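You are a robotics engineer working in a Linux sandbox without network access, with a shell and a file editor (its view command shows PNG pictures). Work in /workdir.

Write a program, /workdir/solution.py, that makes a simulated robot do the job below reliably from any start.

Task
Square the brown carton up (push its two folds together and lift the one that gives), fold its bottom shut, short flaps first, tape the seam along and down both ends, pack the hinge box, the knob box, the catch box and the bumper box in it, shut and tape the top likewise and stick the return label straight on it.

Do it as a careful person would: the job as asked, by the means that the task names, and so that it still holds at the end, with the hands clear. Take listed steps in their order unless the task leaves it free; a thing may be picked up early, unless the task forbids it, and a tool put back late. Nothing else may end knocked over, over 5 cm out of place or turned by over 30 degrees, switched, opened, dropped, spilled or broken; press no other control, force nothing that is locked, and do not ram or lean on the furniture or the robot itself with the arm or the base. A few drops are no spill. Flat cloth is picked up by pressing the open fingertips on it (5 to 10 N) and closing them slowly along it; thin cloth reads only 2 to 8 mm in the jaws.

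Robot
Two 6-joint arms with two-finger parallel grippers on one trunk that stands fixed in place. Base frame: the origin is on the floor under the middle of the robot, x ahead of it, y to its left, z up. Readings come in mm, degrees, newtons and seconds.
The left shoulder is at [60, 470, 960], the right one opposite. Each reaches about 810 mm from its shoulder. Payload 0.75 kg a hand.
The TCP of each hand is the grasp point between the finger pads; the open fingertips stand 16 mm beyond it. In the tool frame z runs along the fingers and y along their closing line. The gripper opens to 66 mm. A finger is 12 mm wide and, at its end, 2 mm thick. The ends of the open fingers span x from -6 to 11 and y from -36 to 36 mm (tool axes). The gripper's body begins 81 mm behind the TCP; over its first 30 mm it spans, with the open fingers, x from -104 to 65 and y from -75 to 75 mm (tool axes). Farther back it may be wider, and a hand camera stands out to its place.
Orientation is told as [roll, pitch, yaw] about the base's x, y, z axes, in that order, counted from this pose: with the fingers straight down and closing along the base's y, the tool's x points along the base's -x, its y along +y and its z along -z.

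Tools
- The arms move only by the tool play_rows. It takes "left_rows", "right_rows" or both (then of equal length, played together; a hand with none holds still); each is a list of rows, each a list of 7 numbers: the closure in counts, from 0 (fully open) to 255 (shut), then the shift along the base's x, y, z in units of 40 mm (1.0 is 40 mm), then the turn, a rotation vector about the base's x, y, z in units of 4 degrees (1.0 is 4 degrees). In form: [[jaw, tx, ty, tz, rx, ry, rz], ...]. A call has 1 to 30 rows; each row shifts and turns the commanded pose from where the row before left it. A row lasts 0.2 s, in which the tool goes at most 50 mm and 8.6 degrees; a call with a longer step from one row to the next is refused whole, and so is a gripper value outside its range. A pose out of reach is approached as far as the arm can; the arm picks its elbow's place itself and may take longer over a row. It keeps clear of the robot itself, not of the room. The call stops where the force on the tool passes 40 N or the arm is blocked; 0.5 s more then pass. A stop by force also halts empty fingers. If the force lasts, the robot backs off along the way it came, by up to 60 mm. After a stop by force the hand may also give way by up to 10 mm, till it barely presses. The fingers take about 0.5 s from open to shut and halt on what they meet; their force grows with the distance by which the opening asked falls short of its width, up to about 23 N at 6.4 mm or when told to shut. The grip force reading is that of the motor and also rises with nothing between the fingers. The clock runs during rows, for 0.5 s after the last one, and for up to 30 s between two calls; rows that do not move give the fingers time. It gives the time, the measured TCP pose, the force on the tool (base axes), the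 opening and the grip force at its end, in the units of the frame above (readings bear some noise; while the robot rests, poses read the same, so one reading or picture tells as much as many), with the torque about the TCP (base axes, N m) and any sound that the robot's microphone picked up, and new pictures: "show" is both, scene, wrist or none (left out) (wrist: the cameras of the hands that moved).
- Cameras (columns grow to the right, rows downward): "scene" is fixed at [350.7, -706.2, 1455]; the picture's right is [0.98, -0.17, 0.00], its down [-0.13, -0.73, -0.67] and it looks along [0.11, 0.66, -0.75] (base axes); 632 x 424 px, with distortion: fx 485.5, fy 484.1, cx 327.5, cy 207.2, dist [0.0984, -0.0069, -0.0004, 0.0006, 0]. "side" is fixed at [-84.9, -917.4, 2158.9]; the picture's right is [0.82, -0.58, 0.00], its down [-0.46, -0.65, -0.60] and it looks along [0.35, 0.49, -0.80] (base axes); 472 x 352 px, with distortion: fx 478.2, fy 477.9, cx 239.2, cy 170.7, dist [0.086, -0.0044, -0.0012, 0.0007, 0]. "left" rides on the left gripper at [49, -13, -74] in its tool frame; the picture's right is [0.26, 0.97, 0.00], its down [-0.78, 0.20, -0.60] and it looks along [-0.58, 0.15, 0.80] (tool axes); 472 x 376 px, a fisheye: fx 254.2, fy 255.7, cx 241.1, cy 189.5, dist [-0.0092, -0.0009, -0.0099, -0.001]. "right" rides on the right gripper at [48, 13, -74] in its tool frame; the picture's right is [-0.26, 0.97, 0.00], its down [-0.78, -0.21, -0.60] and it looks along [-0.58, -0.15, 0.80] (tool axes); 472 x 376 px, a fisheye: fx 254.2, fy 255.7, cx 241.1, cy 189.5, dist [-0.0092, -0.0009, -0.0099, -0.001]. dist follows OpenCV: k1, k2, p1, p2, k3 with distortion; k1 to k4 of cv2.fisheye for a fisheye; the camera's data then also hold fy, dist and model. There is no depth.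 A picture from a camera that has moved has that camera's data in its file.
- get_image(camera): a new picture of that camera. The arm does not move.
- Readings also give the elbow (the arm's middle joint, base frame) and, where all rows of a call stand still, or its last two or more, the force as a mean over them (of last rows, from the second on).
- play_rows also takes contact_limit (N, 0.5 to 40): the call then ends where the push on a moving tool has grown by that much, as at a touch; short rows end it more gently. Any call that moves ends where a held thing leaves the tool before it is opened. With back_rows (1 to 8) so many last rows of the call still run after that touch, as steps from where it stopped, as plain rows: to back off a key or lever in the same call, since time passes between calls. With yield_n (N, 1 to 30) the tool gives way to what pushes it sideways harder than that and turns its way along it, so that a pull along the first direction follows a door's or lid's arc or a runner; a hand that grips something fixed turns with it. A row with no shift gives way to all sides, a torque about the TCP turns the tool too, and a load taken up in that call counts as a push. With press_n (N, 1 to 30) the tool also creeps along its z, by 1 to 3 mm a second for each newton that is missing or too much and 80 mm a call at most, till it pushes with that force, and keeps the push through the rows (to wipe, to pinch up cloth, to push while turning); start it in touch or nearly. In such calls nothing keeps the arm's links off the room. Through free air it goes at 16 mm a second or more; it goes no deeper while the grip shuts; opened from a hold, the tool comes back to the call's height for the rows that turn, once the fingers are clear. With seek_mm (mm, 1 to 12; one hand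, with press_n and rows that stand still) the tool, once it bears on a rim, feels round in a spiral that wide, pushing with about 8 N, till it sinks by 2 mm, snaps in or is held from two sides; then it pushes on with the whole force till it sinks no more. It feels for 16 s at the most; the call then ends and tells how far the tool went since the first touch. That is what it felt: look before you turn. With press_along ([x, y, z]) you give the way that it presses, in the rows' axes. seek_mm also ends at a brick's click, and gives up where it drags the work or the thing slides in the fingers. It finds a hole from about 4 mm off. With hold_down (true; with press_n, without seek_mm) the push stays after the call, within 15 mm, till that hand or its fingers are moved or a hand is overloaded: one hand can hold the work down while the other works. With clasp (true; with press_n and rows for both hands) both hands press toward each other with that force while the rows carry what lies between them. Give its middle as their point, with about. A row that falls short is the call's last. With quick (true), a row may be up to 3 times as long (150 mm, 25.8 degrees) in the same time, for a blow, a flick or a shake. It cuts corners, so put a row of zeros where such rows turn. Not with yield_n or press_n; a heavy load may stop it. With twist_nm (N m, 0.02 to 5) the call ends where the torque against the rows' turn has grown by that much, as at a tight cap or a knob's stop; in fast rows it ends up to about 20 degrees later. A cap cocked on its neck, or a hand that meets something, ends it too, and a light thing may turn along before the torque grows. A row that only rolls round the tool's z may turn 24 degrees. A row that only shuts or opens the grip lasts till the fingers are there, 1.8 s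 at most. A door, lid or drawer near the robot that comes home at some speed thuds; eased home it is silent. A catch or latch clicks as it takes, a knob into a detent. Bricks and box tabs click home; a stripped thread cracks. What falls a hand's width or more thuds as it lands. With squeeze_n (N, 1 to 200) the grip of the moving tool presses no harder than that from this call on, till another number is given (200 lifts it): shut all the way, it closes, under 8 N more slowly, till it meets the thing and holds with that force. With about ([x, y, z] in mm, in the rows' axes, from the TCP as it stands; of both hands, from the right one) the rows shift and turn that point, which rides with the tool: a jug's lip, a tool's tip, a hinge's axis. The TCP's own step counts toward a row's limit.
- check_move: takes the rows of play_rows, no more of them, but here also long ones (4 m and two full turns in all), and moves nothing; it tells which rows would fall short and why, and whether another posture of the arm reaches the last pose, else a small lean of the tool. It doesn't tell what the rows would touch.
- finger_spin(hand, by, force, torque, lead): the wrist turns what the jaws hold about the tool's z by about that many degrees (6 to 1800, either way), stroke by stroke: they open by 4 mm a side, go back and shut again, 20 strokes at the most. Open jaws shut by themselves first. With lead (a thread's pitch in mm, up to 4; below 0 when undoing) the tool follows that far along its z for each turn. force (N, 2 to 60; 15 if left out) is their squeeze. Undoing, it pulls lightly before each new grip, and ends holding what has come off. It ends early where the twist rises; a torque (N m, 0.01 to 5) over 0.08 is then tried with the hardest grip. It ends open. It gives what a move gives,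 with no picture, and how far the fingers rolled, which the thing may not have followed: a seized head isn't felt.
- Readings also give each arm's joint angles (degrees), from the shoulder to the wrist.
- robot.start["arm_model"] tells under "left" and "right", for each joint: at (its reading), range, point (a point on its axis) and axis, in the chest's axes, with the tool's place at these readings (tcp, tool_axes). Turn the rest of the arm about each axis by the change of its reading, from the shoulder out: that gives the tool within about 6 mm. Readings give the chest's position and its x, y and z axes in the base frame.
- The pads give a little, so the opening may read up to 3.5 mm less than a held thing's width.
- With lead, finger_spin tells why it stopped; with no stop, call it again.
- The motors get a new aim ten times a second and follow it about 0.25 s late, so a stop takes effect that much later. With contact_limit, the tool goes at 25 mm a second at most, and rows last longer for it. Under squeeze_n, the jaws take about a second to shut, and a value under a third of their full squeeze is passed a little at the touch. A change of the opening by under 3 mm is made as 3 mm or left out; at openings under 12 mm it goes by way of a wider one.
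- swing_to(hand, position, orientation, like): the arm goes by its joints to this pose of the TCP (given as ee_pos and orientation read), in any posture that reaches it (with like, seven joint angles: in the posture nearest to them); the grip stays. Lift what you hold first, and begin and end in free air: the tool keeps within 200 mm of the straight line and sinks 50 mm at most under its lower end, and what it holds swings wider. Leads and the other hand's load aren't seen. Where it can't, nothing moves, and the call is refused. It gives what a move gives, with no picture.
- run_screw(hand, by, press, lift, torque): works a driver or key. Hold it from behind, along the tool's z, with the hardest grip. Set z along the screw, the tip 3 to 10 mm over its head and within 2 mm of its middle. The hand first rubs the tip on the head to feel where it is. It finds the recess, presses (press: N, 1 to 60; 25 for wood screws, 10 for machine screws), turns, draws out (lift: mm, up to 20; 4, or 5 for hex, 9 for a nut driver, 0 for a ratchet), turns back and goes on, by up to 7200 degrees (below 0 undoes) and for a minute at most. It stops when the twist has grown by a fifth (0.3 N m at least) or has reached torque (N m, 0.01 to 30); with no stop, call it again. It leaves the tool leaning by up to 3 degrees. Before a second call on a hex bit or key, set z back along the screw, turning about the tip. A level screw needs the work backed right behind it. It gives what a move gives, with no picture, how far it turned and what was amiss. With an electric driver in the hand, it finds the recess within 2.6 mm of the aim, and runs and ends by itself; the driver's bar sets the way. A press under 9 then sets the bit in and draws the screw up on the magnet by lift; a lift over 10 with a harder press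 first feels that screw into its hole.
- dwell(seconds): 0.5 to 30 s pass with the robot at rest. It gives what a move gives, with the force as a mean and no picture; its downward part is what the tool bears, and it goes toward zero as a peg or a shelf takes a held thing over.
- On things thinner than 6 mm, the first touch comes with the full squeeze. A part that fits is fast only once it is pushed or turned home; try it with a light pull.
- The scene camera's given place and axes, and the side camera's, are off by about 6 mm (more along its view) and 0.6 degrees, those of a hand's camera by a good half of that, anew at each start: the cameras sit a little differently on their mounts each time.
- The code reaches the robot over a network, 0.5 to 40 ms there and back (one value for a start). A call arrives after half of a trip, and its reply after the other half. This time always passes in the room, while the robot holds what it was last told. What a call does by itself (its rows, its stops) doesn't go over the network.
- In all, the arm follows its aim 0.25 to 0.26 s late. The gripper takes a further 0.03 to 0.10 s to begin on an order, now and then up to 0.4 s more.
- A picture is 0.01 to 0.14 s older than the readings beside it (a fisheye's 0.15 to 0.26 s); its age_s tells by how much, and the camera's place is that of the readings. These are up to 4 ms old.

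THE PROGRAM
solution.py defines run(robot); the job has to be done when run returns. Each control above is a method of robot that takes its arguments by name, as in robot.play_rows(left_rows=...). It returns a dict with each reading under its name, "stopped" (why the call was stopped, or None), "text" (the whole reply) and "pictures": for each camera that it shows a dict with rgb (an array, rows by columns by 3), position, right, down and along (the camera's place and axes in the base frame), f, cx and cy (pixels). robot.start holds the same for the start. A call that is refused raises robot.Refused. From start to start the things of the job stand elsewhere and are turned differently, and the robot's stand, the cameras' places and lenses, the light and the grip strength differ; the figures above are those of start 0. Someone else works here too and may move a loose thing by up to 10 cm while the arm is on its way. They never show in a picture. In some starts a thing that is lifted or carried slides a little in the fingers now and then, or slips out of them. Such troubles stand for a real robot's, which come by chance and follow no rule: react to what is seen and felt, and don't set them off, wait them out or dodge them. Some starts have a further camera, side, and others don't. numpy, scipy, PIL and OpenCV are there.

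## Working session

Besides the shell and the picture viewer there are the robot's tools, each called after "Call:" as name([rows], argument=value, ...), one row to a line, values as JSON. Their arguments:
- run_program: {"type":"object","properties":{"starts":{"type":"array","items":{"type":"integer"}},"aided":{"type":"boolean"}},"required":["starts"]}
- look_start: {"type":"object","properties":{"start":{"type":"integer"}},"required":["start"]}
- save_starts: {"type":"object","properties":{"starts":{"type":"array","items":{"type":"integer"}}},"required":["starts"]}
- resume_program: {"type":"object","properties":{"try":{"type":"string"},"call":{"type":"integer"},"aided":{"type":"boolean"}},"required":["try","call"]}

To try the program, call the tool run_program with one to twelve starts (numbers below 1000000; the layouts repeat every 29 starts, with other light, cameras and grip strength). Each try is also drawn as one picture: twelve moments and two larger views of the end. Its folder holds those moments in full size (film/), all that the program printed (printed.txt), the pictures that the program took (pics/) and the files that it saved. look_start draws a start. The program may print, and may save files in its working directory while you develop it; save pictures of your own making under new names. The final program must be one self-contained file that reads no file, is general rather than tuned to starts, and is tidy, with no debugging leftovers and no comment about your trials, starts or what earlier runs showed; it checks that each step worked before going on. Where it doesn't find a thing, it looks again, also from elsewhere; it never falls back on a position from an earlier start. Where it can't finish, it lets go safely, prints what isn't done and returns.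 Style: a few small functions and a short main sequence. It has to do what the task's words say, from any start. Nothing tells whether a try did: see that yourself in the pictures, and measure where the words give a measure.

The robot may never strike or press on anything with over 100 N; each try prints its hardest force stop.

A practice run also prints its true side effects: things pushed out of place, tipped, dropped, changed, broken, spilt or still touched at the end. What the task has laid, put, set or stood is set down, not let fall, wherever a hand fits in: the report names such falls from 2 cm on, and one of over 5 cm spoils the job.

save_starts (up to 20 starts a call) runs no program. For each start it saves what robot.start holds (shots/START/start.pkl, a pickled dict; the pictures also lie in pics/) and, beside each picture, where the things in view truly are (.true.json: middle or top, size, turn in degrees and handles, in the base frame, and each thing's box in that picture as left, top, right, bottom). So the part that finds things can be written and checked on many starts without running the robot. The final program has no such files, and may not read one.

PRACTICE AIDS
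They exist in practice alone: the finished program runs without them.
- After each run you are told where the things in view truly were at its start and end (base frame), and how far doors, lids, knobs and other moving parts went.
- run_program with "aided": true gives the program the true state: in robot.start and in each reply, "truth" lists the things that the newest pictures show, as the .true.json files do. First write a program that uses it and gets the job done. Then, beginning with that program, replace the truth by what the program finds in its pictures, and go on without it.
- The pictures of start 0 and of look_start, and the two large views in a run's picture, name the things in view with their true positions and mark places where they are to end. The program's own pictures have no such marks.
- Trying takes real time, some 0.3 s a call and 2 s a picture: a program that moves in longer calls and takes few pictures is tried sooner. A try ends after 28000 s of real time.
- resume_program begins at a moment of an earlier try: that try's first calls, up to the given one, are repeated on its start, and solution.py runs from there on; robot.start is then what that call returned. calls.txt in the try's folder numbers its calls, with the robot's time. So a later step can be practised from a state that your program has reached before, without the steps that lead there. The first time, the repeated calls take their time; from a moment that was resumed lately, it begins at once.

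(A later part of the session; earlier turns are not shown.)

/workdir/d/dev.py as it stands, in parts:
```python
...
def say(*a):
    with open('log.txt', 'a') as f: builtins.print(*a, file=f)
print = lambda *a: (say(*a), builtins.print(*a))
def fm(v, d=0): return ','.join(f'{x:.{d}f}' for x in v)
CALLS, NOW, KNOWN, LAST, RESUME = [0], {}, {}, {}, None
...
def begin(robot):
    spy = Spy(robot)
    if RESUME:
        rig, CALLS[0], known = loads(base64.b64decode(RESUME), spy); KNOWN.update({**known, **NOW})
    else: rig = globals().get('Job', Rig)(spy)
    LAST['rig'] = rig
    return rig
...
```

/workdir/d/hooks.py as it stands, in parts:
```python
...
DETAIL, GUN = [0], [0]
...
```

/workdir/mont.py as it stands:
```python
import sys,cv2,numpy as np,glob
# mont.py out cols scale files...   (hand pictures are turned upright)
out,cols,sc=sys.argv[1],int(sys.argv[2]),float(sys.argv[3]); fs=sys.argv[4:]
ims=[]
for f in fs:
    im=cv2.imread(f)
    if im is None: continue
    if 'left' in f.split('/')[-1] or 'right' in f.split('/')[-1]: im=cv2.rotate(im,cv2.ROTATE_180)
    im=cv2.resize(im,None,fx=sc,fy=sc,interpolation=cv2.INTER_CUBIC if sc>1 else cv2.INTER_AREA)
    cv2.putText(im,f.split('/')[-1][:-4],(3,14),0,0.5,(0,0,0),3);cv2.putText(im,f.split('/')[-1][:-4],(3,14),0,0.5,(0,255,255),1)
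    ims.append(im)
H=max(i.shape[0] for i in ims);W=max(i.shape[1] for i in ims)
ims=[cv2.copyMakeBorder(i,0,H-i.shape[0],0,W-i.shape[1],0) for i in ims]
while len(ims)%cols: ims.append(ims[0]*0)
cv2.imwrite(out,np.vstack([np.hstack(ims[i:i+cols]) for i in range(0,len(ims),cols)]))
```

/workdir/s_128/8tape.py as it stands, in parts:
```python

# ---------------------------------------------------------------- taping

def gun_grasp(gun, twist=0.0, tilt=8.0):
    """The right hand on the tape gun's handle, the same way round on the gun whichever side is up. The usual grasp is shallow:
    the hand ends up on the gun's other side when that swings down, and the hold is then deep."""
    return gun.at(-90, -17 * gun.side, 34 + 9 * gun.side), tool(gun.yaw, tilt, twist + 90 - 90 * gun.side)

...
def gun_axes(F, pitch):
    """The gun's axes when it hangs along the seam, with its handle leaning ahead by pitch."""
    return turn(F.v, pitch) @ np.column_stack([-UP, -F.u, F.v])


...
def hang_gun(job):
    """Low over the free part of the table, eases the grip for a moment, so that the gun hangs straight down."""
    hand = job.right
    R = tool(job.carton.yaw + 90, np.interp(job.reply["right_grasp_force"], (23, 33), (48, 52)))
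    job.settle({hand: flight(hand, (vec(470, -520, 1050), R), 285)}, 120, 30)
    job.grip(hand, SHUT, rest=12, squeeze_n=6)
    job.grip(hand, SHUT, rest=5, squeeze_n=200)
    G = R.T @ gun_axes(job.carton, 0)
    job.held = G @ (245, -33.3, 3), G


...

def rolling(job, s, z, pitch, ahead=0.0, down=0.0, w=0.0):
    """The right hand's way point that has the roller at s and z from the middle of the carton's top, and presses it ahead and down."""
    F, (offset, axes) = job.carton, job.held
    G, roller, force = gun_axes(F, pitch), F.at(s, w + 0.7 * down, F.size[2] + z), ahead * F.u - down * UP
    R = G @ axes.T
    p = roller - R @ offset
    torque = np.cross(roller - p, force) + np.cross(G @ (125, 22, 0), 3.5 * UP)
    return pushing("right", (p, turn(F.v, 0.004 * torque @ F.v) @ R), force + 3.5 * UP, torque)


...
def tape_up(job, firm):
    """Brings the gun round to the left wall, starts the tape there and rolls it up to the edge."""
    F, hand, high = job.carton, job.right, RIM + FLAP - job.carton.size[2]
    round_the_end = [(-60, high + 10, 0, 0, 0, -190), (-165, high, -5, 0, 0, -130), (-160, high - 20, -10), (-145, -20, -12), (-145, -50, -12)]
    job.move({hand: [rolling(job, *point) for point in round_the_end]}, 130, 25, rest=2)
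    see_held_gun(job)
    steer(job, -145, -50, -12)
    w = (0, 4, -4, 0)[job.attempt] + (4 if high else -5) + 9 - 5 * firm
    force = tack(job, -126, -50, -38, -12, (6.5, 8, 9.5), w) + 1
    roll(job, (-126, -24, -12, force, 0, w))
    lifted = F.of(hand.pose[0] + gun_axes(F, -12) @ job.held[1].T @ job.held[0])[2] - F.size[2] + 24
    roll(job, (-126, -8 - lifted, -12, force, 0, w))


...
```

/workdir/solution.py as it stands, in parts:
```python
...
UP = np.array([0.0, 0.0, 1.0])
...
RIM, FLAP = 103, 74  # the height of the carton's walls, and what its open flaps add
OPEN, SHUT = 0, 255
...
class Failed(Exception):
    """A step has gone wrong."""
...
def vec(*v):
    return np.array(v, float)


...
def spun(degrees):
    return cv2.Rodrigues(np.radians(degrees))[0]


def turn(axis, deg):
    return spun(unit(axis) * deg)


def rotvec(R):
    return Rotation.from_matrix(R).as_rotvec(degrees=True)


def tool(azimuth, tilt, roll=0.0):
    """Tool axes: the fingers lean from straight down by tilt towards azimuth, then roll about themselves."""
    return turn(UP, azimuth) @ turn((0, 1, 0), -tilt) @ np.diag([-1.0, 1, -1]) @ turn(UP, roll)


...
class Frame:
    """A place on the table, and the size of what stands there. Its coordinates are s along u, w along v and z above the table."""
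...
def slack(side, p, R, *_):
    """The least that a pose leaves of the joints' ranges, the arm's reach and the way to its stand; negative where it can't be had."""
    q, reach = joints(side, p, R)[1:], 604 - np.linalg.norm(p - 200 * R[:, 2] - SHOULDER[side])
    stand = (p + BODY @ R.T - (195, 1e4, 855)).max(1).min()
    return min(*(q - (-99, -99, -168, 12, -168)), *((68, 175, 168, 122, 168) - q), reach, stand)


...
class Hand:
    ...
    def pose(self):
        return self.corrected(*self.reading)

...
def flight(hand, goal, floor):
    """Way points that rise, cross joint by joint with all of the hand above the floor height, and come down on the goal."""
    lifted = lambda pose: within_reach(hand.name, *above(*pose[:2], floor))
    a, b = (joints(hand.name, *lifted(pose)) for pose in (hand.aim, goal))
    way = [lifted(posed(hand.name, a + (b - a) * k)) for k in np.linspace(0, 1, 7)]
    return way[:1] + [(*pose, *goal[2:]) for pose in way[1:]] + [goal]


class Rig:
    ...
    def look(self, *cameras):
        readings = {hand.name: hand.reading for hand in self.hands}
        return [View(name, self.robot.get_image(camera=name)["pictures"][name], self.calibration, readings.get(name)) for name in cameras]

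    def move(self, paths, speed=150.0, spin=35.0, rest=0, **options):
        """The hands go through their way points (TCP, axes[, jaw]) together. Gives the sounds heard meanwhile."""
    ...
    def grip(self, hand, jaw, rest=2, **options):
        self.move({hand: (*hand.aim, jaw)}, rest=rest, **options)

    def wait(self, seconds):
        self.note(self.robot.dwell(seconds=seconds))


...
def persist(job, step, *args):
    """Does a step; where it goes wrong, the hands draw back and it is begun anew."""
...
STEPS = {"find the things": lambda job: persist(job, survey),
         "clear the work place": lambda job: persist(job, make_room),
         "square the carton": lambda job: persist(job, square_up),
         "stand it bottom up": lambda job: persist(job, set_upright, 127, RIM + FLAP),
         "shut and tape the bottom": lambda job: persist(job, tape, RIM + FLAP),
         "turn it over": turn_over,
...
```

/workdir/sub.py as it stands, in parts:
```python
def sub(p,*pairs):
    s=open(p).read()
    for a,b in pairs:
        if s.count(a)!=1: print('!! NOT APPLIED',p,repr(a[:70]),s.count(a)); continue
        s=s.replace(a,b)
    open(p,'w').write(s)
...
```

View /workdir/v/a.png

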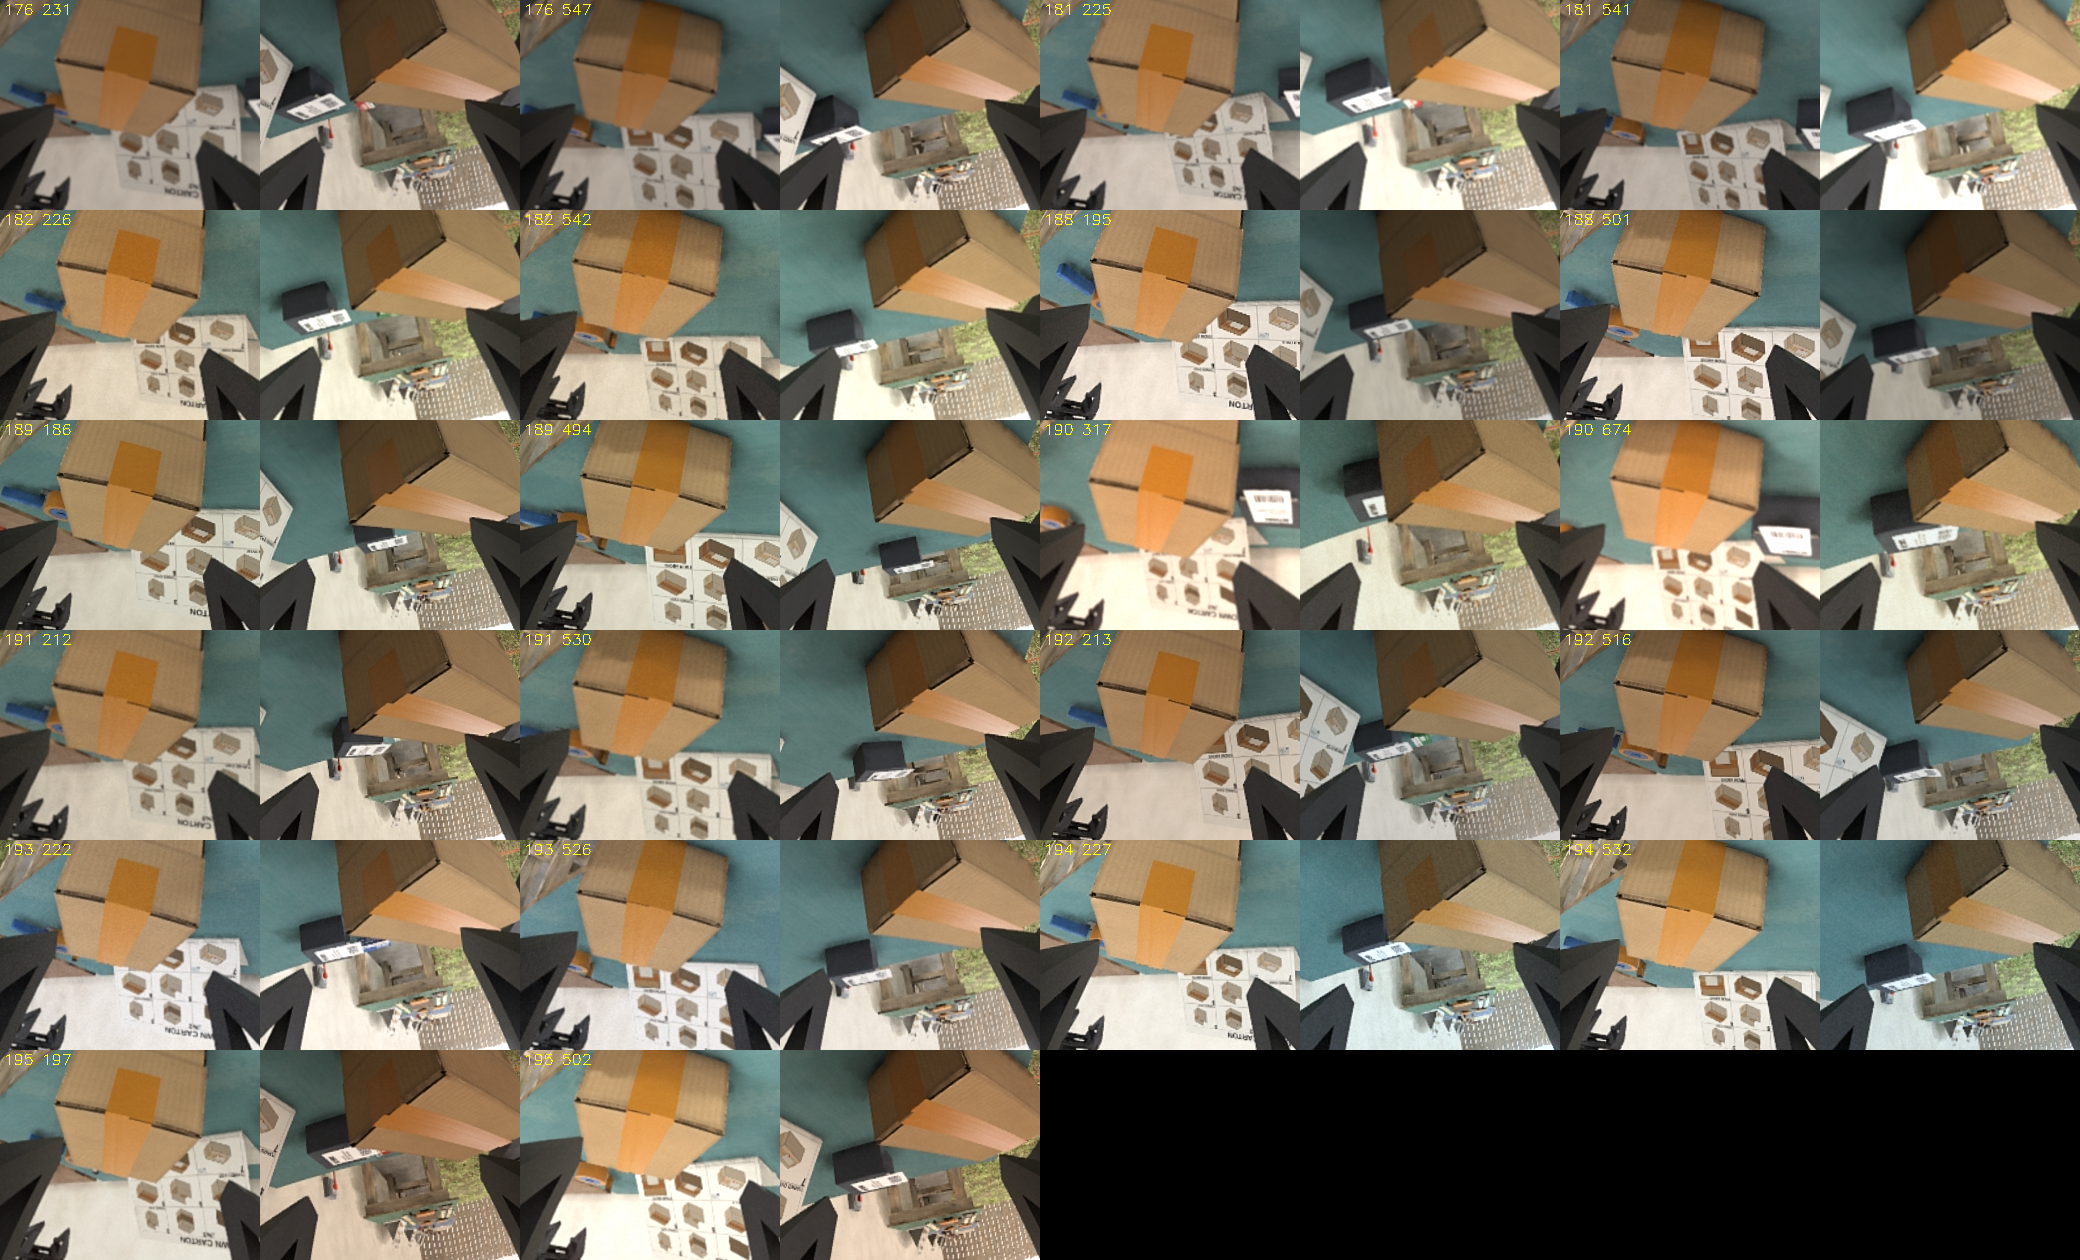

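```bash
cd /workdir; grep -h "DROP\|LOST" runs/*/printed.txt | cut -c1-170 | tail -14
python3 - <<'E'
from sub import *
sub('s/8tape.py',
 ('''# ---------------------------------------------------------------- taping

''', '''# ---------------------------------------------------------------- taping

INWARDS = -55  # a gun that falls runs on its roller, so it is carried turned by this much from the seam, which points at the table's edge


'''),
 ('flight(hand, (vec(470, -520, 1050), R), 285)', 'flight(hand, (vec(470, -520, 1050), turn(UP, INWARDS) @ R), 285)'),
 ('def rolling(job, s, z, pitch, ahead=0.0, down=0.0, w=0.0):', 'def rolling(job, s, z, pitch, ahead=0.0, down=0.0, w=0.0, swivel=0.0):'),
 ('G, roller, force = gun_axes(F, pitch), F.at', 'G, roller, force = turn(UP, swivel) @ gun_axes(F, pitch), F.at'),
 ('''    round_the_end = [(-60, high + 10, 0, 0, 0, -190), (-165, high, -5, 0, 0, -130), (-160, high - 20, -10), (-145, -20, -12), (-145, -50, -12)]
''', '''    round_the_end = [(215, high + 10, 0, 0, 0, -110, INWARDS), (-60, high + 10, 0, 0, 0, -190), (-165, high, -5, 0, 0, -130),
                     (-160, high - 20, -10), (-145, -20, -12), (-145, -50, -12)]
'''))
E
sed -n 1,8p s/8tape.py
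cat > e/drop2.py <<'E'
def run(robot):
    job = begin(robot)
    for name in list(STEPS)[:4]:
        STEPS[name](job)
    phases = [[('out', 0.1), ('out', 0.6), ('back', 0.6)], [('out', 0.35), ('out', 0.9), ('back', 0.3)], [('out', 0.5), ('out', 0.75), ('out', 0.2)]][int(job.gun.c[0]) % 3]
    _up = tape_up
    def up(job, firm):
        if not phases:
            return _up(job, firm)
        kind, k = phases.pop(0); hand = job.right
        a, b = hand.aim, rolling(job, 215, 10, 0, 0, 0, -110, INWARDS)
        if kind == 'back':
            job.move({hand: [b, rolling(job, 185, 40, 0, 0, 0, -100)]}, 130, 25); a, b = hand.aim, a
        job.move({hand: (a[0] + k * (b[0] - a[0]), spun(k * rotvec(b[1] @ a[1].T)) @ a[1], SHUT)}, 130, 25)
        job.grip(hand, OPEN); job.wait(1.5); job.look('scene', 'right'); t = NOW.get('blue tape gun')
        say('DROP', kind, k, fm(hand.pose[0]), t and (fm(t['centre']), t['yaw'], t['tilt'], fm(t['handles'][0])))
        raise Failed('dropped')
    globals()['tape_up'] = up
    try:
        persist(job, tape, RIM + FLAP); print('TAPED')
    except Failed as e:
        print('LOST', e)
GUN[0] = 0; cv2.setNumThreads(1)
E
./mk.sh e/drop2.py; grep -n "def begin" -A14 d/*.py | head -30
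python3 - <<'E'
import solution as S, numpy as np
class J: pass
for x,y in ((380,-60),(410,-110),(380,-110),(410,-60)):
  for top in (177,103):
    j=J(); j.carton=S.Frame(x,y,-50,(227,157,top)); R=S.tool(40,50); G=R.T@S.gun_axes(j.carton,0); j.held=(G@(245,-33.3,3),G)
    p=S.rolling(j,215,187-top,0,0,0,-110,S.INWARDS); print(x,y,top,p[0].round(), round(S.slack('right',*p[:2]),1), round(S.slack('right',S.vec(470,-520,1050),S.turn(S.UP,S.INWARDS)@R),1))
E
```

```text
# ---------------------------------------------------------------- taping

INWARDS = -55  # a gun that falls runs on its roller, so it is carried turned by this much from the seam, which points at the table's edge


def gun_grasp(gun, twist=0.0, tilt=8.0):
d/dev.py:59:def begin(robot):
d/dev.py-60-    spy = Spy(robot)
d/dev.py-61-    if RESUME:
d/dev.py-62-        rig, CALLS[0], known = loads(base64.b64decode(RESUME), spy); KNOWN.update({**known, **NOW})
d/dev.py-63-    else: rig = globals().get('Job', Rig)(spy)
d/dev.py-64-    LAST['rig'] = rig
d/dev.py-65-    return rig
d/dev.py-66-def watch(*names):
d/dev.py-67-    for name in names:
d/dev.py-68-        def wrapper(f, name=name):
d/dev.py-69-            def w(rig, *a, **k):
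d/dev.py-70-                try: return f(rig, *a, **k)
d/dev.py-71-                except Failed as e: say('  FAILED', name, e); raise
d/dev.py-72-                finally: mark(rig, name + ''.join(' ' + x for x in a if isinstance(x, str)))
d/dev.py-73-            return w
380 -60 177 [ 440. -264. 1178.] 48.4 13.8
380 -60 103 [ 440. -264. 1178.] 48.4 13.8
410 -110 177 [ 470. -313. 1179.] 54.8 13.8
410 -110 103 [ 470. -313. 1179.] 54.8 13.8
380 -110 177 [ 440. -313. 1178.] 53.2 13.8
380 -110 103 [ 440. -313. 1178.] 53.2 13.8
410 -60 177 [ 470. -264. 1179.] 50.3 13.8
410 -60 103 [ 470. -264. 1179.] 50.3 13.8
```

Call:
run_program(starts=[151,158,183,189], aided=true)

```text
start 151: the program ran to its end; ended at 425 s after 230 calls; force stops 0; side effects: none; picture: runs/129_start151/film.png
truly, at the start (base frame, mm): brown carton middle [494.0, -78.0, 742.0], turned -79.0 degrees; hinge box middle [391.0, 192.0, 755.0], turned 93.0 degrees; brown carton inside top [450.0, -86.0, 818.0], turned -79.0 degrees; knob box middle [530.0, 343.0, 760.0], turned -116.0 degrees; catch box middle [476.0, 127.0, 754.0], turned 36.0 degrees; bumper box middle [597.0, 144.0, 752.0], turned -108.0 degrees; return label middle [637.0, 262.0, 815.0], turned -75.0 degrees; brown carton left bottom flap middle [404.0, -59.0, 748.0], turned to 0.0 degrees (shut 90.0, open 0.0); brown carton front bottom flap middle [406.0, -94.0, 742.0], turned to 0.0 degrees (shut 90.0, open 0.0); brown carton back bottom flap middle [434.0, -241.0, 751.0], turned to 0.0 degrees (shut 90.0, open 0.0); brown carton left wall middle [487.0, -43.0, 748.0], turned to 2.0 degrees (shut 90.0, open 0.0); brown carton back wall middle [521.0, -225.0, 751.0], turned to 178.0 degrees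 (shut 90.0, open 0.0); brown carton left top flap middle [570.0, -27.0, 748.0], turned to 0.0 degrees (shut 90.0, open 0.0); brown carton front top flap middle [581.0, -61.0, 742.0], turned to 0.0 degrees (shut 90.0, open 0.0); brown carton back top flap middle [609.0, -209.0, 751.0], turned to 0.0 degrees (shut 90.0, open 0.0); label feeder middle [662.0, 269.0, 777.0], turned -75.0 degrees
truly, at the end (base frame, mm): brown carton middle [321.0, -128.0, 866.0], turned -48.0 degrees; hinge box middle [391.0, 192.0, 755.0], turned 93.0 degrees; knob box middle [530.0, 343.0, 760.0], turned -116.0 degrees; catch box middle [391.0, 278.0, 754.0], turned -90.0 degrees; bumper box middle [482.0, 259.0, 752.0], turned 89.0 degrees; return label middle [637.0, 262.0, 815.0], turned -75.0 degrees; brown carton left bottom flap middle [330.0, -25.0, 909.0], turned to 96.2 degrees (shut 90.0, open 0.0); brown carton left wall middle [306.0, 4.0, 866.0], turned to 87.4 degrees (shut 90.0, open 0.0); brown carton front bottom flap middle [344.0, -108.0, 940.0], turned to 53.4 degrees (shut 90.0, open 0.0); brown carton back bottom flap middle [417.0, -51.0, 940.0], turned to 53.3 degrees (shut 90.0, open 0.0); brown carton left top flap middle [306.0, 4.0, 782.0], turned to -0.0 degrees (shut 90.0, open 0.0); brown carton front top flap middle [322.0, -128.0, 778.0], turned to 1.3 degrees (shut 90.0, open 0.0); brown carton right bottom flap middle [431.0, -133.0, 909.0], turned to 96.7 degrees (shut 90.0, open 0.0); brown carton back wall middle [440.0, -30.0, 866.0], turned to 92.6 degrees (shut 90.0, open 0.0); brown carton right wall middle [456.0, -162.0, 866.0], turned to 87.4 degrees (shut 90.0, open 0.0); brown carton back top flap middle [439.0, -30.0, 778.0], turned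 to 0.9 degrees (shut 90.0, open 0.0)
truly, parts that move: brown carton left bottom flap turns from 90 (shut) to 0 (open) degrees: 0 at the start, 0 to 157.6 on the way, 96.2 at the end; brown carton front bottom flap turns from 90 (shut) to 0 (open) degrees: 0 at the start, -1.5 to 90.6 on the way, 53.4 at the end; brown carton back bottom flap turns from 90 (shut) to 0 (open) degrees: 0 at the start, -10 to 90.5 on the way, 53.3 at the end; brown carton left wall turns from 90 (shut) to 0 (open) degrees: 2 at the start, 2 to 132.4 on the way, 87.4 at the end; brown carton back wall turns from 90 (shut) to 0 (open) degrees: 178 at the start, 47.6 to 178 on the way, 92.6 at the end; brown carton left top flap turns from 90 (shut) to 0 (open) degrees: 0 at the start, 0 to 0 on the way, -0 at the end; brown carton front top flap turns from 90 (shut) to 0 (open) degrees: 0 at the start, 0 to 7.6 on the way, 1.3 at the end; brown carton back top flap turns from 90 (shut) to 0 (open) degrees: 0 at the start, -2.7 to 1.3 on the way, 0.9 at the end
Trying again: dropped.
LOST a thing is no longer to be found on the table

start 158: the program ran to its end; ended at 705 s after 365 calls; force stops 0; side effects: none; picture: runs/129_start158/film.png
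truly, at the start (base frame, mm): brown carton middle [518.0, -221.0, 742.0], turned -89.0 degrees; hinge box middle [498.0, 28.0, 755.0], turned -95.0 degrees; brown carton inside top [473.0, -222.0, 818.0], turned -89.0 degrees; knob box middle [372.0, 156.0, 760.0], turned 122.0 degrees; catch box middle [396.0, 14.0, 754.0], turned 169.0 degrees; bumper box middle [597.0, 49.0, 752.0], turned -164.0 degrees; return label middle [544.0, 188.0, 815.0], turned -112.0 degrees; brown carton front bottom flap middle [429.0, -223.0, 742.0], turned to 0.0 degrees (shut 90.0, open 0.0); brown carton left bottom flap middle [432.0, -187.0, 748.0], turned to 0.0 degrees (shut 90.0, open 0.0); brown carton back bottom flap middle [432.0, -372.0, 751.0], turned to 0.0 degrees (shut 90.0, open 0.0); brown carton left wall middle [517.0, -185.0, 748.0], turned to 2.0 degrees (shut 90.0, open 0.0); brown carton back wall middle [521.0, -370.0, 751.0], turned to 178.0 degrees (shut 90.0, open 0.0); brown carton left top flap middle [602.0, -184.0, 748.0], turned to 0.0 degrees (shut 90.0, open 0.0); brown carton front top flap middle [607.0, -219.0, 742.0], turned to 0.0 degrees (shut 90.0, open 0.0); brown carton back top flap middle [610.0, -368.0, 751.0], turned to 0.0 degrees (shut 90.0, open 0.0); blue tape gun middle [503.0, -552.0, 769.0], turned -4.0 degrees
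truly, at the end (base frame, mm): brown carton middle [237.0, -169.0, 866.0], turned -67.0 degrees; hinge box middle [406.0, 178.0, 755.0], turned -90.0 degrees; brown carton inside top [307.0, -139.0, 911.0], turned -67.0 degrees; knob box middle [302.0, 265.0, 760.0], turned 90.0 degrees; catch box middle [392.0, 272.0, 754.0], turned -90.0 degrees; bumper box middle [317.0, 188.0, 752.0], turned -90.0 degrees; return label middle [544.0, 188.0, 815.0], turned -112.0 degrees; blue tape gun middle [647.0, -223.0, 767.0], turned -89.0 degrees; brown carton back top flap middle [380.0, -116.0, 778.0], turned to 0.5 degrees (shut 90.0, open 0.0); brown carton back wall middle [381.0, -115.0, 866.0], turned to 92.6 degrees (shut 90.0, open 0.0); brown carton right top flap middle [351.0, -245.0, 782.0], turned to 0.2 degrees (shut 90.0, open 0.0); brown carton right wall middle [352.0, -245.0, 866.0], turned to 87.4 degrees (shut 90.0, open 0.0); brown carton back bottom flap middle [353.0, -127.0, 940.0], turned to 53.3 degrees (shut 90.0, open 0.0); brown carton right bottom flap middle [338.0, -209.0, 911.0], turned to 93.6 degrees (shut 90.0, open 0.0); leaflet middle [831.0, -349.0, 873.0], turned -85.0 degrees; label feeder middle [569.0, 178.0, 777.0], turned -112.0 degrees
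truly, parts that move: brown carton front bottom flap turns from 90 (shut) to 0 (open) degrees: 0 at the start, -1.5 to 90.6 on the way, 53.2 at the end; brown carton left bottom flap turns from 90 (shut) to 0 (open) degrees: 0 at the start, 0 to 158.4 on the way, 95.7 at the end; brown carton back bottom flap turns from 90 (shut) to 0 (open) degrees: 0 at the start, -10 to 90.5 on the way, 53.3 at the end; brown carton left wall turns from 90 (shut) to 0 (open) degrees: 2 at the start, 2 to 135 on the way, 87.4 at the end; brown carton back wall turns from 90 (shut) to 0 (open) degrees: 178 at the start, 45 to 178 on the way, 92.6 at the end; brown carton left top flap turns from 90 (shut) to 0 (open) degrees: 0 at the start, -0.1 to 0 on the way, -0.1 at the end; brown carton front top flap turns from 90 (shut) to 0 (open) degrees: 0 at the start, 0 to 4.8 on the way, 1.5 at the end; brown carton back top flap turns from 90 (shut) to 0 (open) degrees: 0 at the start, -3 to 2.7 on the way, 0.5 at the end
Trying again: a move was stopped: stopped in row 4 (left hand): the held thing left the tool; the commanded pose is now the measured one.
Trying again: dropped.
Trying again: a move was stopped: out of reach.
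Trying again: a move was stopped: out of reach.
Trying again: a move was stopped: out of reach.
Trying again: a move was stopped: out of reach.
Trying again: a move was stopped: out of reach.
Trying again: a move was stopped: out of reach.
Trying again: a move was stopped: out of reach.
Trying again: a move was stopped: out of reach.
Trying again: a move was stopped: out of reach.
Trying again: a move was stopped: out of reach.
Trying again: a move was stopped: out of reach.
LOST a move was stopped: out of reach

start 183: the program ran to its end; ended at 446 s after 242 calls; force stops 0; side effects: none; picture: runs/129_start183/film.png
truly, at the start (base frame, mm): brown carton middle [445.0, -271.0, 742.0], turned -114.0 degrees; hinge box middle [611.0, -68.0, 755.0], turned 145.0 degrees; brown carton inside top [405.0, -253.0, 818.0], turned -114.0 degrees; knob box middle [355.0, -51.0, 760.0], turned -116.0 degrees; catch box middle [462.0, 58.0, 754.0], turned 1.0 degrees; bumper box middle [452.0, -29.0, 752.0], turned 103.0 degrees; return label middle [623.0, 65.0, 815.0], turned -73.0 degrees; brown carton back wall middle [385.0, -408.0, 751.0], turned to 178.0 degrees (shut 90.0, open 0.0); brown carton back top flap middle [466.0, -444.0, 751.0], turned to 0.0 degrees (shut 90.0, open 0.0); brown carton back bottom flap middle [303.0, -372.0, 751.0], turned to 0.0 degrees (shut 90.0, open 0.0); brown carton right wall middle [370.0, -440.0, 744.0], turned to 2.0 degrees (shut 90.0, open 0.0); brown carton left wall middle [460.0, -239.0, 748.0], turned to 2.0 degrees (shut 90.0, open 0.0); brown carton front top flap middle [526.0, -307.0, 742.0], turned to 0.0 degrees (shut 90.0, open 0.0); brown carton front bottom flap middle [364.0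, -235.0, 742.0], turned to 0.0 degrees (shut 90.0, open 0.0); brown carton right top flap middle [448.0, -474.0, 744.0], turned to -0.0 degrees (shut 90.0, open 0.0); brown carton left top flap middle [537.0, -273.0, 748.0], turned to 0.0 degrees (shut 90.0, open 0.0)
truly, at the end (base frame, mm): brown carton middle [329.0, 15.0, 866.0], turned -93.0 degrees; hinge box middle [484.0, 203.0, 755.0], turned 90.0 degrees; brown carton inside top [406.0, 12.0, 911.0], turned -93.0 degrees; knob box middle [395.0, 243.0, 760.0], turned -90.0 degrees; catch box middle [306.0, 249.0, 754.0], turned -90.0 degrees; bumper box middle [333.0, 163.0, 752.0], turned 89.0 degrees; return label middle [623.0, 65.0, 815.0], turned -73.0 degrees; brown carton front bottom flap middle [360.0, 14.0, 940.0], turned to 52.4 degrees (shut 90.0, open 0.0); brown carton right bottom flap middle [404.0, -66.0, 907.0], turned to 99.7 degrees (shut 90.0, open 0.0); brown carton right wall middle [401.0, -104.0, 866.0], turned to 87.4 degrees (shut 90.0, open 0.0); brown carton front top flap middle [330.0, 15.0, 778.0], turned to 1.1 degrees (shut 90.0, open 0.0); brown carton left bottom flap middle [408.0, 82.0, 909.0], turned to 96.9 degrees (shut 90.0, open 0.0); brown carton back bottom flap middle [454.0, 3.0, 942.0], turned to 48.9 degrees (shut 90.0, open 0.0); brown carton right top flap middle [401.0, -103.0, 782.0], turned to 1.4 degrees (shut 90.0, open 0.0); brown carton left wall middle [411.0, 120.0, 866.0], turned to 87.4 degrees (shut 90.0, open 0.0); brown carton back wall middle [482.0, 1.0, 866.0], turned to 92.6 degrees (shut 90.0, open 0.0)
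truly, parts that move: brown carton back wall turns from 90 (shut) to 0 (open) degrees: 178 at the start, 45 to 178 on the way, 92.6 at the end; brown carton back top flap turns from 90 (shut) to 0 (open) degrees: 0 at the start, 0 to 7.5 on the way, 0.6 at the end; brown carton back bottom flap turns from 90 (shut) to 0 (open) degrees: 0 at the start, -10.6 to 91.1 on the way, 48.9 at the end; brown carton right wall turns from 90 (shut) to 0 (open) degrees: 2 at the start, 2 to 135 on the way, 87.4 at the end; brown carton left wall turns from 90 (shut) to 0 (open) degrees: 2 at the start, 2 to 135 on the way, 87.4 at the end; brown carton front top flap turns from 90 (shut) to 0 (open) degrees: 0 at the start, 0 to 3.2 on the way, 1.1 at the end; brown carton front bottom flap turns from 90 (shut) to 0 (open) degrees: 0 at the start, -2.5 to 90.9 on the way, 52.4 at the end; brown carton right top flap turns from 90 (shut) to 0 (open) degrees: -0 at the start, -0 to 1.4 on the way, 1.4 at the end
Trying again: dropped.
LOST a thing is no longer to be found on the table

start 189: the program ran to its end; ended at 307 s after 173 calls; force stops 0; side effects: return carton front bottom is still touched; picture: runs/129_start189/film.png
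truly, at the start (base frame, mm): brown carton middle [428.0, -33.0, 742.0], turned -80.0 degrees; hinge box middle [375.0, 179.0, 755.0], turned -167.0 degrees; brown carton inside top [384.0, -40.0, 818.0], turned -80.0 degrees; knob box middle [308.0, 296.0, 760.0], turned -29.0 degrees; catch box middle [534.0, 162.0, 754.0], turned 122.0 degrees; bumper box middle [419.0, 286.0, 752.0], turned -36.0 degrees; return label middle [530.0, 322.0, 815.0], turned -93.0 degrees; label feeder middle [556.0, 320.0, 777.0], turned -93.0 degrees; brown carton front bottom flap middle [340.0, -48.0, 742.0], turned to 0.0 degrees (shut 90.0, open 0.0); brown carton left bottom flap middle [338.0, -13.0, 748.0], turned to 0.0 degrees (shut 90.0, open 0.0); brown carton left wall middle [421.0, 2.0, 748.0], turned to 2.0 degrees (shut 90.0, open 0.0); brown carton back bottom flap middle [366.0, -196.0, 751.0], turned to 0.0 degrees (shut 90.0, open 0.0); brown carton back wall middle [454.0, -180.0, 751.0], turned to 178.0 degrees (shut 90.0, open 0.0); brown carton right bottom flap middle [376.0, -230.0, 744.0], turned to -0.0 degrees (shut 90.0, open 0.0); brown carton left top flap middle [505.0, 17.0, 748.0], turned to 0.0 degrees (shut 90.0, open 0.0); brown carton front top flap middle [515.0, -17.0, 742.0], turned to 0.0 degrees (shut 90.0, open 0.0)
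truly, at the end (base frame, mm): brown carton middle [247.0, -158.0, 866.0], turned -56.0 degrees; hinge box middle [375.0, 179.0, 755.0], turned -167.0 degrees; knob box middle [308.0, 296.0, 760.0], turned -29.0 degrees; catch box middle [534.0, 162.0, 754.0], turned 122.0 degrees; bumper box middle [419.0, 286.0, 752.0], turned -36.0 degrees; return label middle [530.0, 322.0, 815.0], turned -93.0 degrees; brown carton left bottom flap middle [270.0, -57.0, 908.0], turned to 97.7 degrees (shut 90.0, open 0.0); brown carton left wall middle [250.0, -25.0, 866.0], turned to 87.4 degrees (shut 90.0, open 0.0); brown carton front bottom flap middle [271.0, -142.0, 943.0], turned to 48.3 degrees (shut 90.0, open 0.0); brown carton back bottom flap middle [353.0, -94.0, 940.0], turned to 53.0 degrees (shut 90.0, open 0.0); brown carton left top flap middle [250.0, -25.0, 782.0], turned to -0.0 degrees (shut 90.0, open 0.0); brown carton back wall middle [378.0, -77.0, 866.0], turned to 92.6 degrees (shut 90.0, open 0.0); brown carton right bottom flap middle [355.0, -177.0, 908.0], turned to 97.4 degrees (shut 90.0, open 0.0); brown carton front top flap middle [248.0, -157.0, 778.0], turned to 0.9 degrees (shut 90.0, open 0.0); brown carton right wall middle [376.0, -210.0, 866.0], turned to 87.4 degrees (shut 90.0, open 0.0); brown carton back top flap middle [377.0, -77.0, 778.0], turned to 0.9 degrees (shut 90.0, open 0.0)
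truly, parts that move: brown carton front bottom flap turns from 90 (shut) to 0 (open) degrees: 0 at the start, -0.1 to 91.1 on the way, 48.3 at the end; brown carton left bottom flap turns from 90 (shut) to 0 (open) degrees: 0 at the start, 0 to 161.4 on the way, 97.7 at the end; brown carton left wall turns from 90 (shut) to 0 (open) degrees: 2 at the start, 2 to 135 on the way, 87.4 at the end; brown carton back bottom flap turns from 90 (shut) to 0 (open) degrees: 0 at the start, -11.9 to 91.1 on the way, 53 at the end; brown carton back wall turns from 90 (shut) to 0 (open) degrees: 178 at the start, 45 to 178 on the way, 92.6 at the end; brown carton right bottom flap turns from 90 (shut) to 0 (open) degrees: -0 at the start, -0 to 161.1 on the way, 97.4 at the end; brown carton left top flap turns from 90 (shut) to 0 (open) degrees: 0 at the start, 0 to 0 on the way, -0 at the end; brown carton front top flap turns from 90 (shut) to 0 (open) degrees: 0 at the start, 0 to 5.7 on the way, 0.9 at the end
Trying again: dropped.
LOST a thing is no longer to be found on the table
```

```bash
cd /workdir; cp s_128/solution_tidy.txt solution.py; ls runs/129_start151 | grep -v ck_; for n in 151 158 183 189; do grep -h "DROP" runs/129_start$n/*.txt | cut -c1-150; done; python3 mont.py v/a.png 2 1.0 runs/129_start151/film/11* runs/129_start158/film/11* runs/129_start183/film/11* runs/129_start189/film/11*
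```

```text
calls.txt
film
film.png
find_101_18.bin
find_114_19.bin
find_123_20.bin
find_136_21.bin
find_14_1.bin
find_14_2.bin
find_14_3.bin
find_14_4.bin
find_14_5.bin
find_14_6.bin
find_14_7.bin
find_14_8.bin
find_150_22.bin
find_153_23.bin
find_165_24.bin
find_17_9.bin
find_185_25.bin
find_188_26.bin
find_202_27.bin
find_216_28.bin
find_230_29.bin
find_33_10.bin
find_35_11.bin
find_48_12.bin
find_57_13.bin
find_60_14.bin
find_78_15.bin
find_83_16.bin
find_96_17.bin
log.txt
pics
printed.txt
solution.py
truth.jsonl
DROP out 0.1 469,-496,1072 None
DROP out 0.5 454,-403,1118 None
DROP out 0.5 454,-404,1127 None
DROP out 0.1 468,-494,1073 None
```

View /workdir/v/a.png

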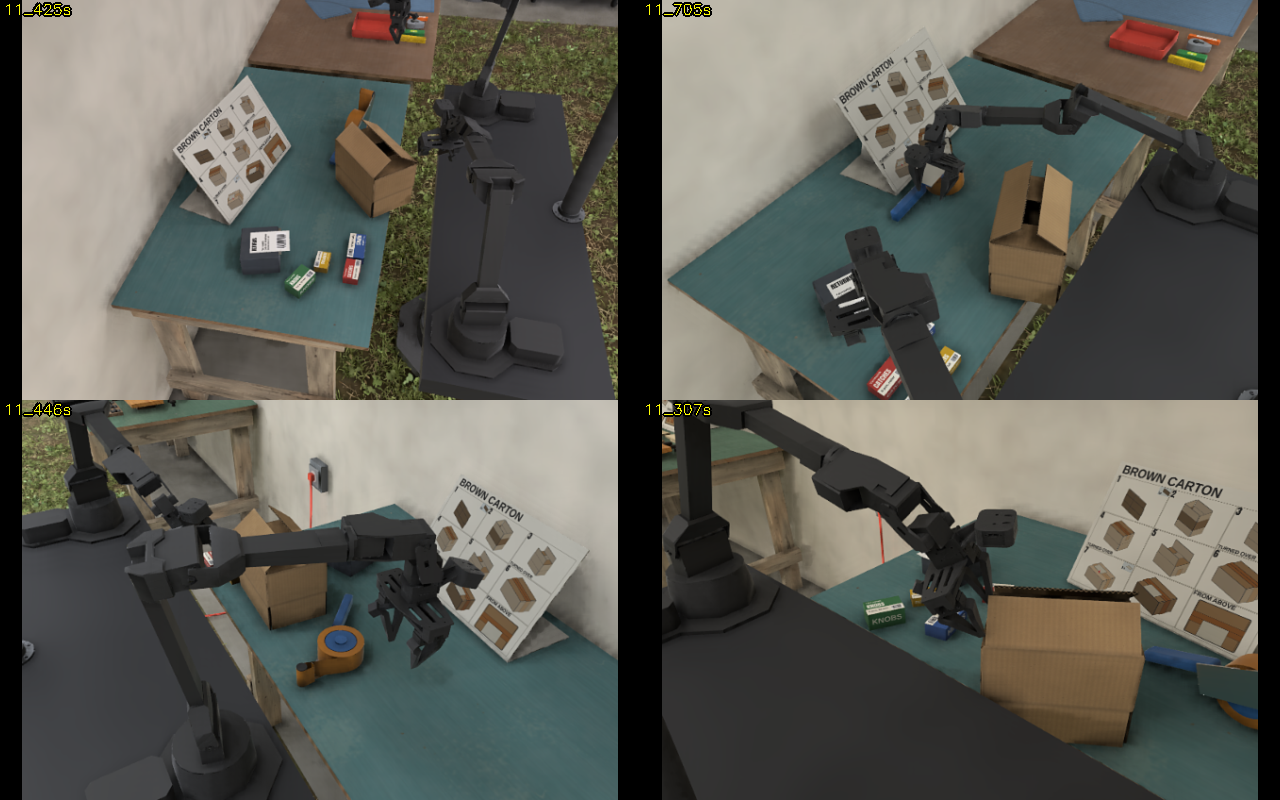

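```bash
cd /workdir; cp s_128/8tape.py s/8tape.py; diff -r s s_128; sed -n '/DROP/,$p' runs/129_start183/log.txt | cut -c1-170 | head -40; ls runs/129_start183 | grep "ck_\|find_" | sort -t_ -k2 -n | tail -14 | tr '\n' ' '; ls runs/129_start189 | grep "ck_" | sort -t_ -k2 -n | tail -5 | tr '\n' ' '; grep -n "def within_reach" -A12 s/1geo.py; grep -n "def above" -A5 s/1geo.py; grep -n "^def find(" -A32 s/2see.py; grep -n "def lying_gun" -A16 s/2see.py; grep -n "find_" d/hooks.py | head
```

```text
Only in s_128: solution_tidy.txt
DROP out 0.5 454,-404,1127 None
  FAILED lay_tape dropped
[lay_tape] #184 t=360  Kbf=91 fbf=90 lbf=97 lw=87 rbf=100 carton:313,-141,866 y-48 t90 inside:370,-89,911 y-48
Trying again: dropped.
  #200_28 gun  None err False 0.00/0 
  #214_29 gun  None err False 0.51/203 
  #228_30 gun  None err False 0.65/281 
  #242_31 gun  None err False 0.55/229 
  FAILED take_gun a thing is no longer to be found on the table
[take_gun] #242 t=446  Kbf=49 fbf=52 lbf=97 lw=87 rbf=100 carton:329,15,866 y-93 t90 inside:406,12,911 y-93
LOST a thing is no longer to be found on the table
ck_148.bin find_153_23.bin ck_157.bin find_162_24.bin find_165_25.bin ck_172.bin find_177_26.bin ck_184.bin find_197_27.bin find_200_28.bin find_214_29.bin find_228_30.bin ck_242.bin find_242_31.bin ck_79.bin ck_88.bin ck_103.bin ck_115.bin ck_173.bin 184:def within_reach(side, p, R):
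185-    """The pose, drawn towards the shoulder if it would stretch the arm."""
186-    w = p - 200 * R[:, 2] - SHOULDER[side]
187-    excess = np.hypot(*w[:2]) - np.sqrt(max(598 ** 2 - w[2] ** 2, 0))
188-    return p - max(excess, 0) * heading(bearing(w)), R
189-
190-
191-def cloud(p, R, *_):
192-    return p + HAND @ R.T
179:def above(p, R, floor):
180-    """The pose, raised if need be till all of the hand is that high above the table."""
181-    return p + max(0, TABLE + floor - p[2] - (HAND @ R[2]).min()) * UP, R
182-
183-
184-def within_reach(side, p, R):
178:def find(shape, paints, guess, views, span, turns, doubt=(), hiding=("dark",), reaches=(14, 10, 7, 5, 5), tries=2):
179-    """The best fit of a shape of these paints within span of the guess."""
180-    stressed = [view.shows(paints[:1], (*hiding, *paints)) for view in views]
181-    starts = scan(shape, vec(*guess), span, turns, views, [np.maximum(seen, (1 + 2 * ("white" in paints[1:])) * seen) for seen in stressed])
182-    evidence = [view.shows(paints, hiding) for view in views]
183-    fits = []
184-    for pose in starts[:tries]:
185-        fits.append(Fit(shape, pose, (30, 30, 20, *doubt), views, evidence, reaches))
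186-        if len(fits) > 1 and max(fit.share for fit in fits) > 0.8:
187-            break
188-    return max(fits, key=lambda fit: fit.score)
189-
190-
191-# ---------------------------------------------------------------- the things' shapes
192-
193-def block(F, s, w, z):
194-    """The six faces of a block that spans these ranges in a frame."""
195-    corners = np.array([F.at(a, b, c) for a in s for b in w for c in z])
196-    return corners[[[0, 1, 3, 2], [4, 5, 7, 6], [0, 1, 5, 4], [2, 3, 7, 6], [0, 2, 6, 4], [1, 3, 7, 5]]]
197-
198-
199-def box_shape(length, width, height):
200-    return lambda x, y, yaw, z=0.0: block(Frame(x, y, yaw), (-length / 2, length / 2), (-width / 2, width / 2), (z, z + height))
201-
202-
203-def flat_carton(x, y, yaw):
204-    F = Frame(x, y, yaw)
205-    return np.concatenate([block(F, (-186, 35), (-127, 127), (0, 4)), block(F, (35, 186), (-123, 123), (2, 6)),
206-                           block(F, (-186, -35), (-123, 123), (6, 10)), block(F, (-35, 186), (-127, 127), (9, 12.5))])
207-
208-
209-def lying_carton(x, y, yaw, angle, end):
210-    """The carton on its front wall, with its short walls raised by an angle and its far end at w = end."""
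241:def lying_gun(side):
242-    """The gun with its roll up (side 1) or, after a fall, down (side -1)."""
243-    parts = (np.vstack([HANDLE, HUB * (1, 1, side)]) + (141.5, -51, 1)) * (1, side, side) @ turn((0, 1, 0), 5 * min(side, 0)).T
244-    return lambda x, y, yaw: Frame(x, y, yaw).at(0, 0, 28 + side) + parts @ turn(UP, yaw).T
16:        open(f'find_{CALLS[0]}_{FINDS[0]}.bin', 'wb').write(blob)
23:        if F is None or d is None or name not in QUIET or abs(d).max() > 15 or fit.share < (0.5 if name == 'find_feeder' else 0.8):
27:QUIET = {'find_box', 'find_gun', 'find_flat', 'find_feeder', 'find_lying', 'find_upright'}
28:hook_find('find_flat', lambda *a: _flat())
29:hook_find('find_box', lambda n, *a: _obj(n + ' box'))
30:hook_find('find_gun', lambda *a: _obj('blue tape gun'))
31:hook_find('find_feeder', lambda *a: Frame(*_obj('return label')).moved(0, 15).pose)
49:hook_find('find_lying', _lying)
57:hook_find('find_upright', _upright)
```

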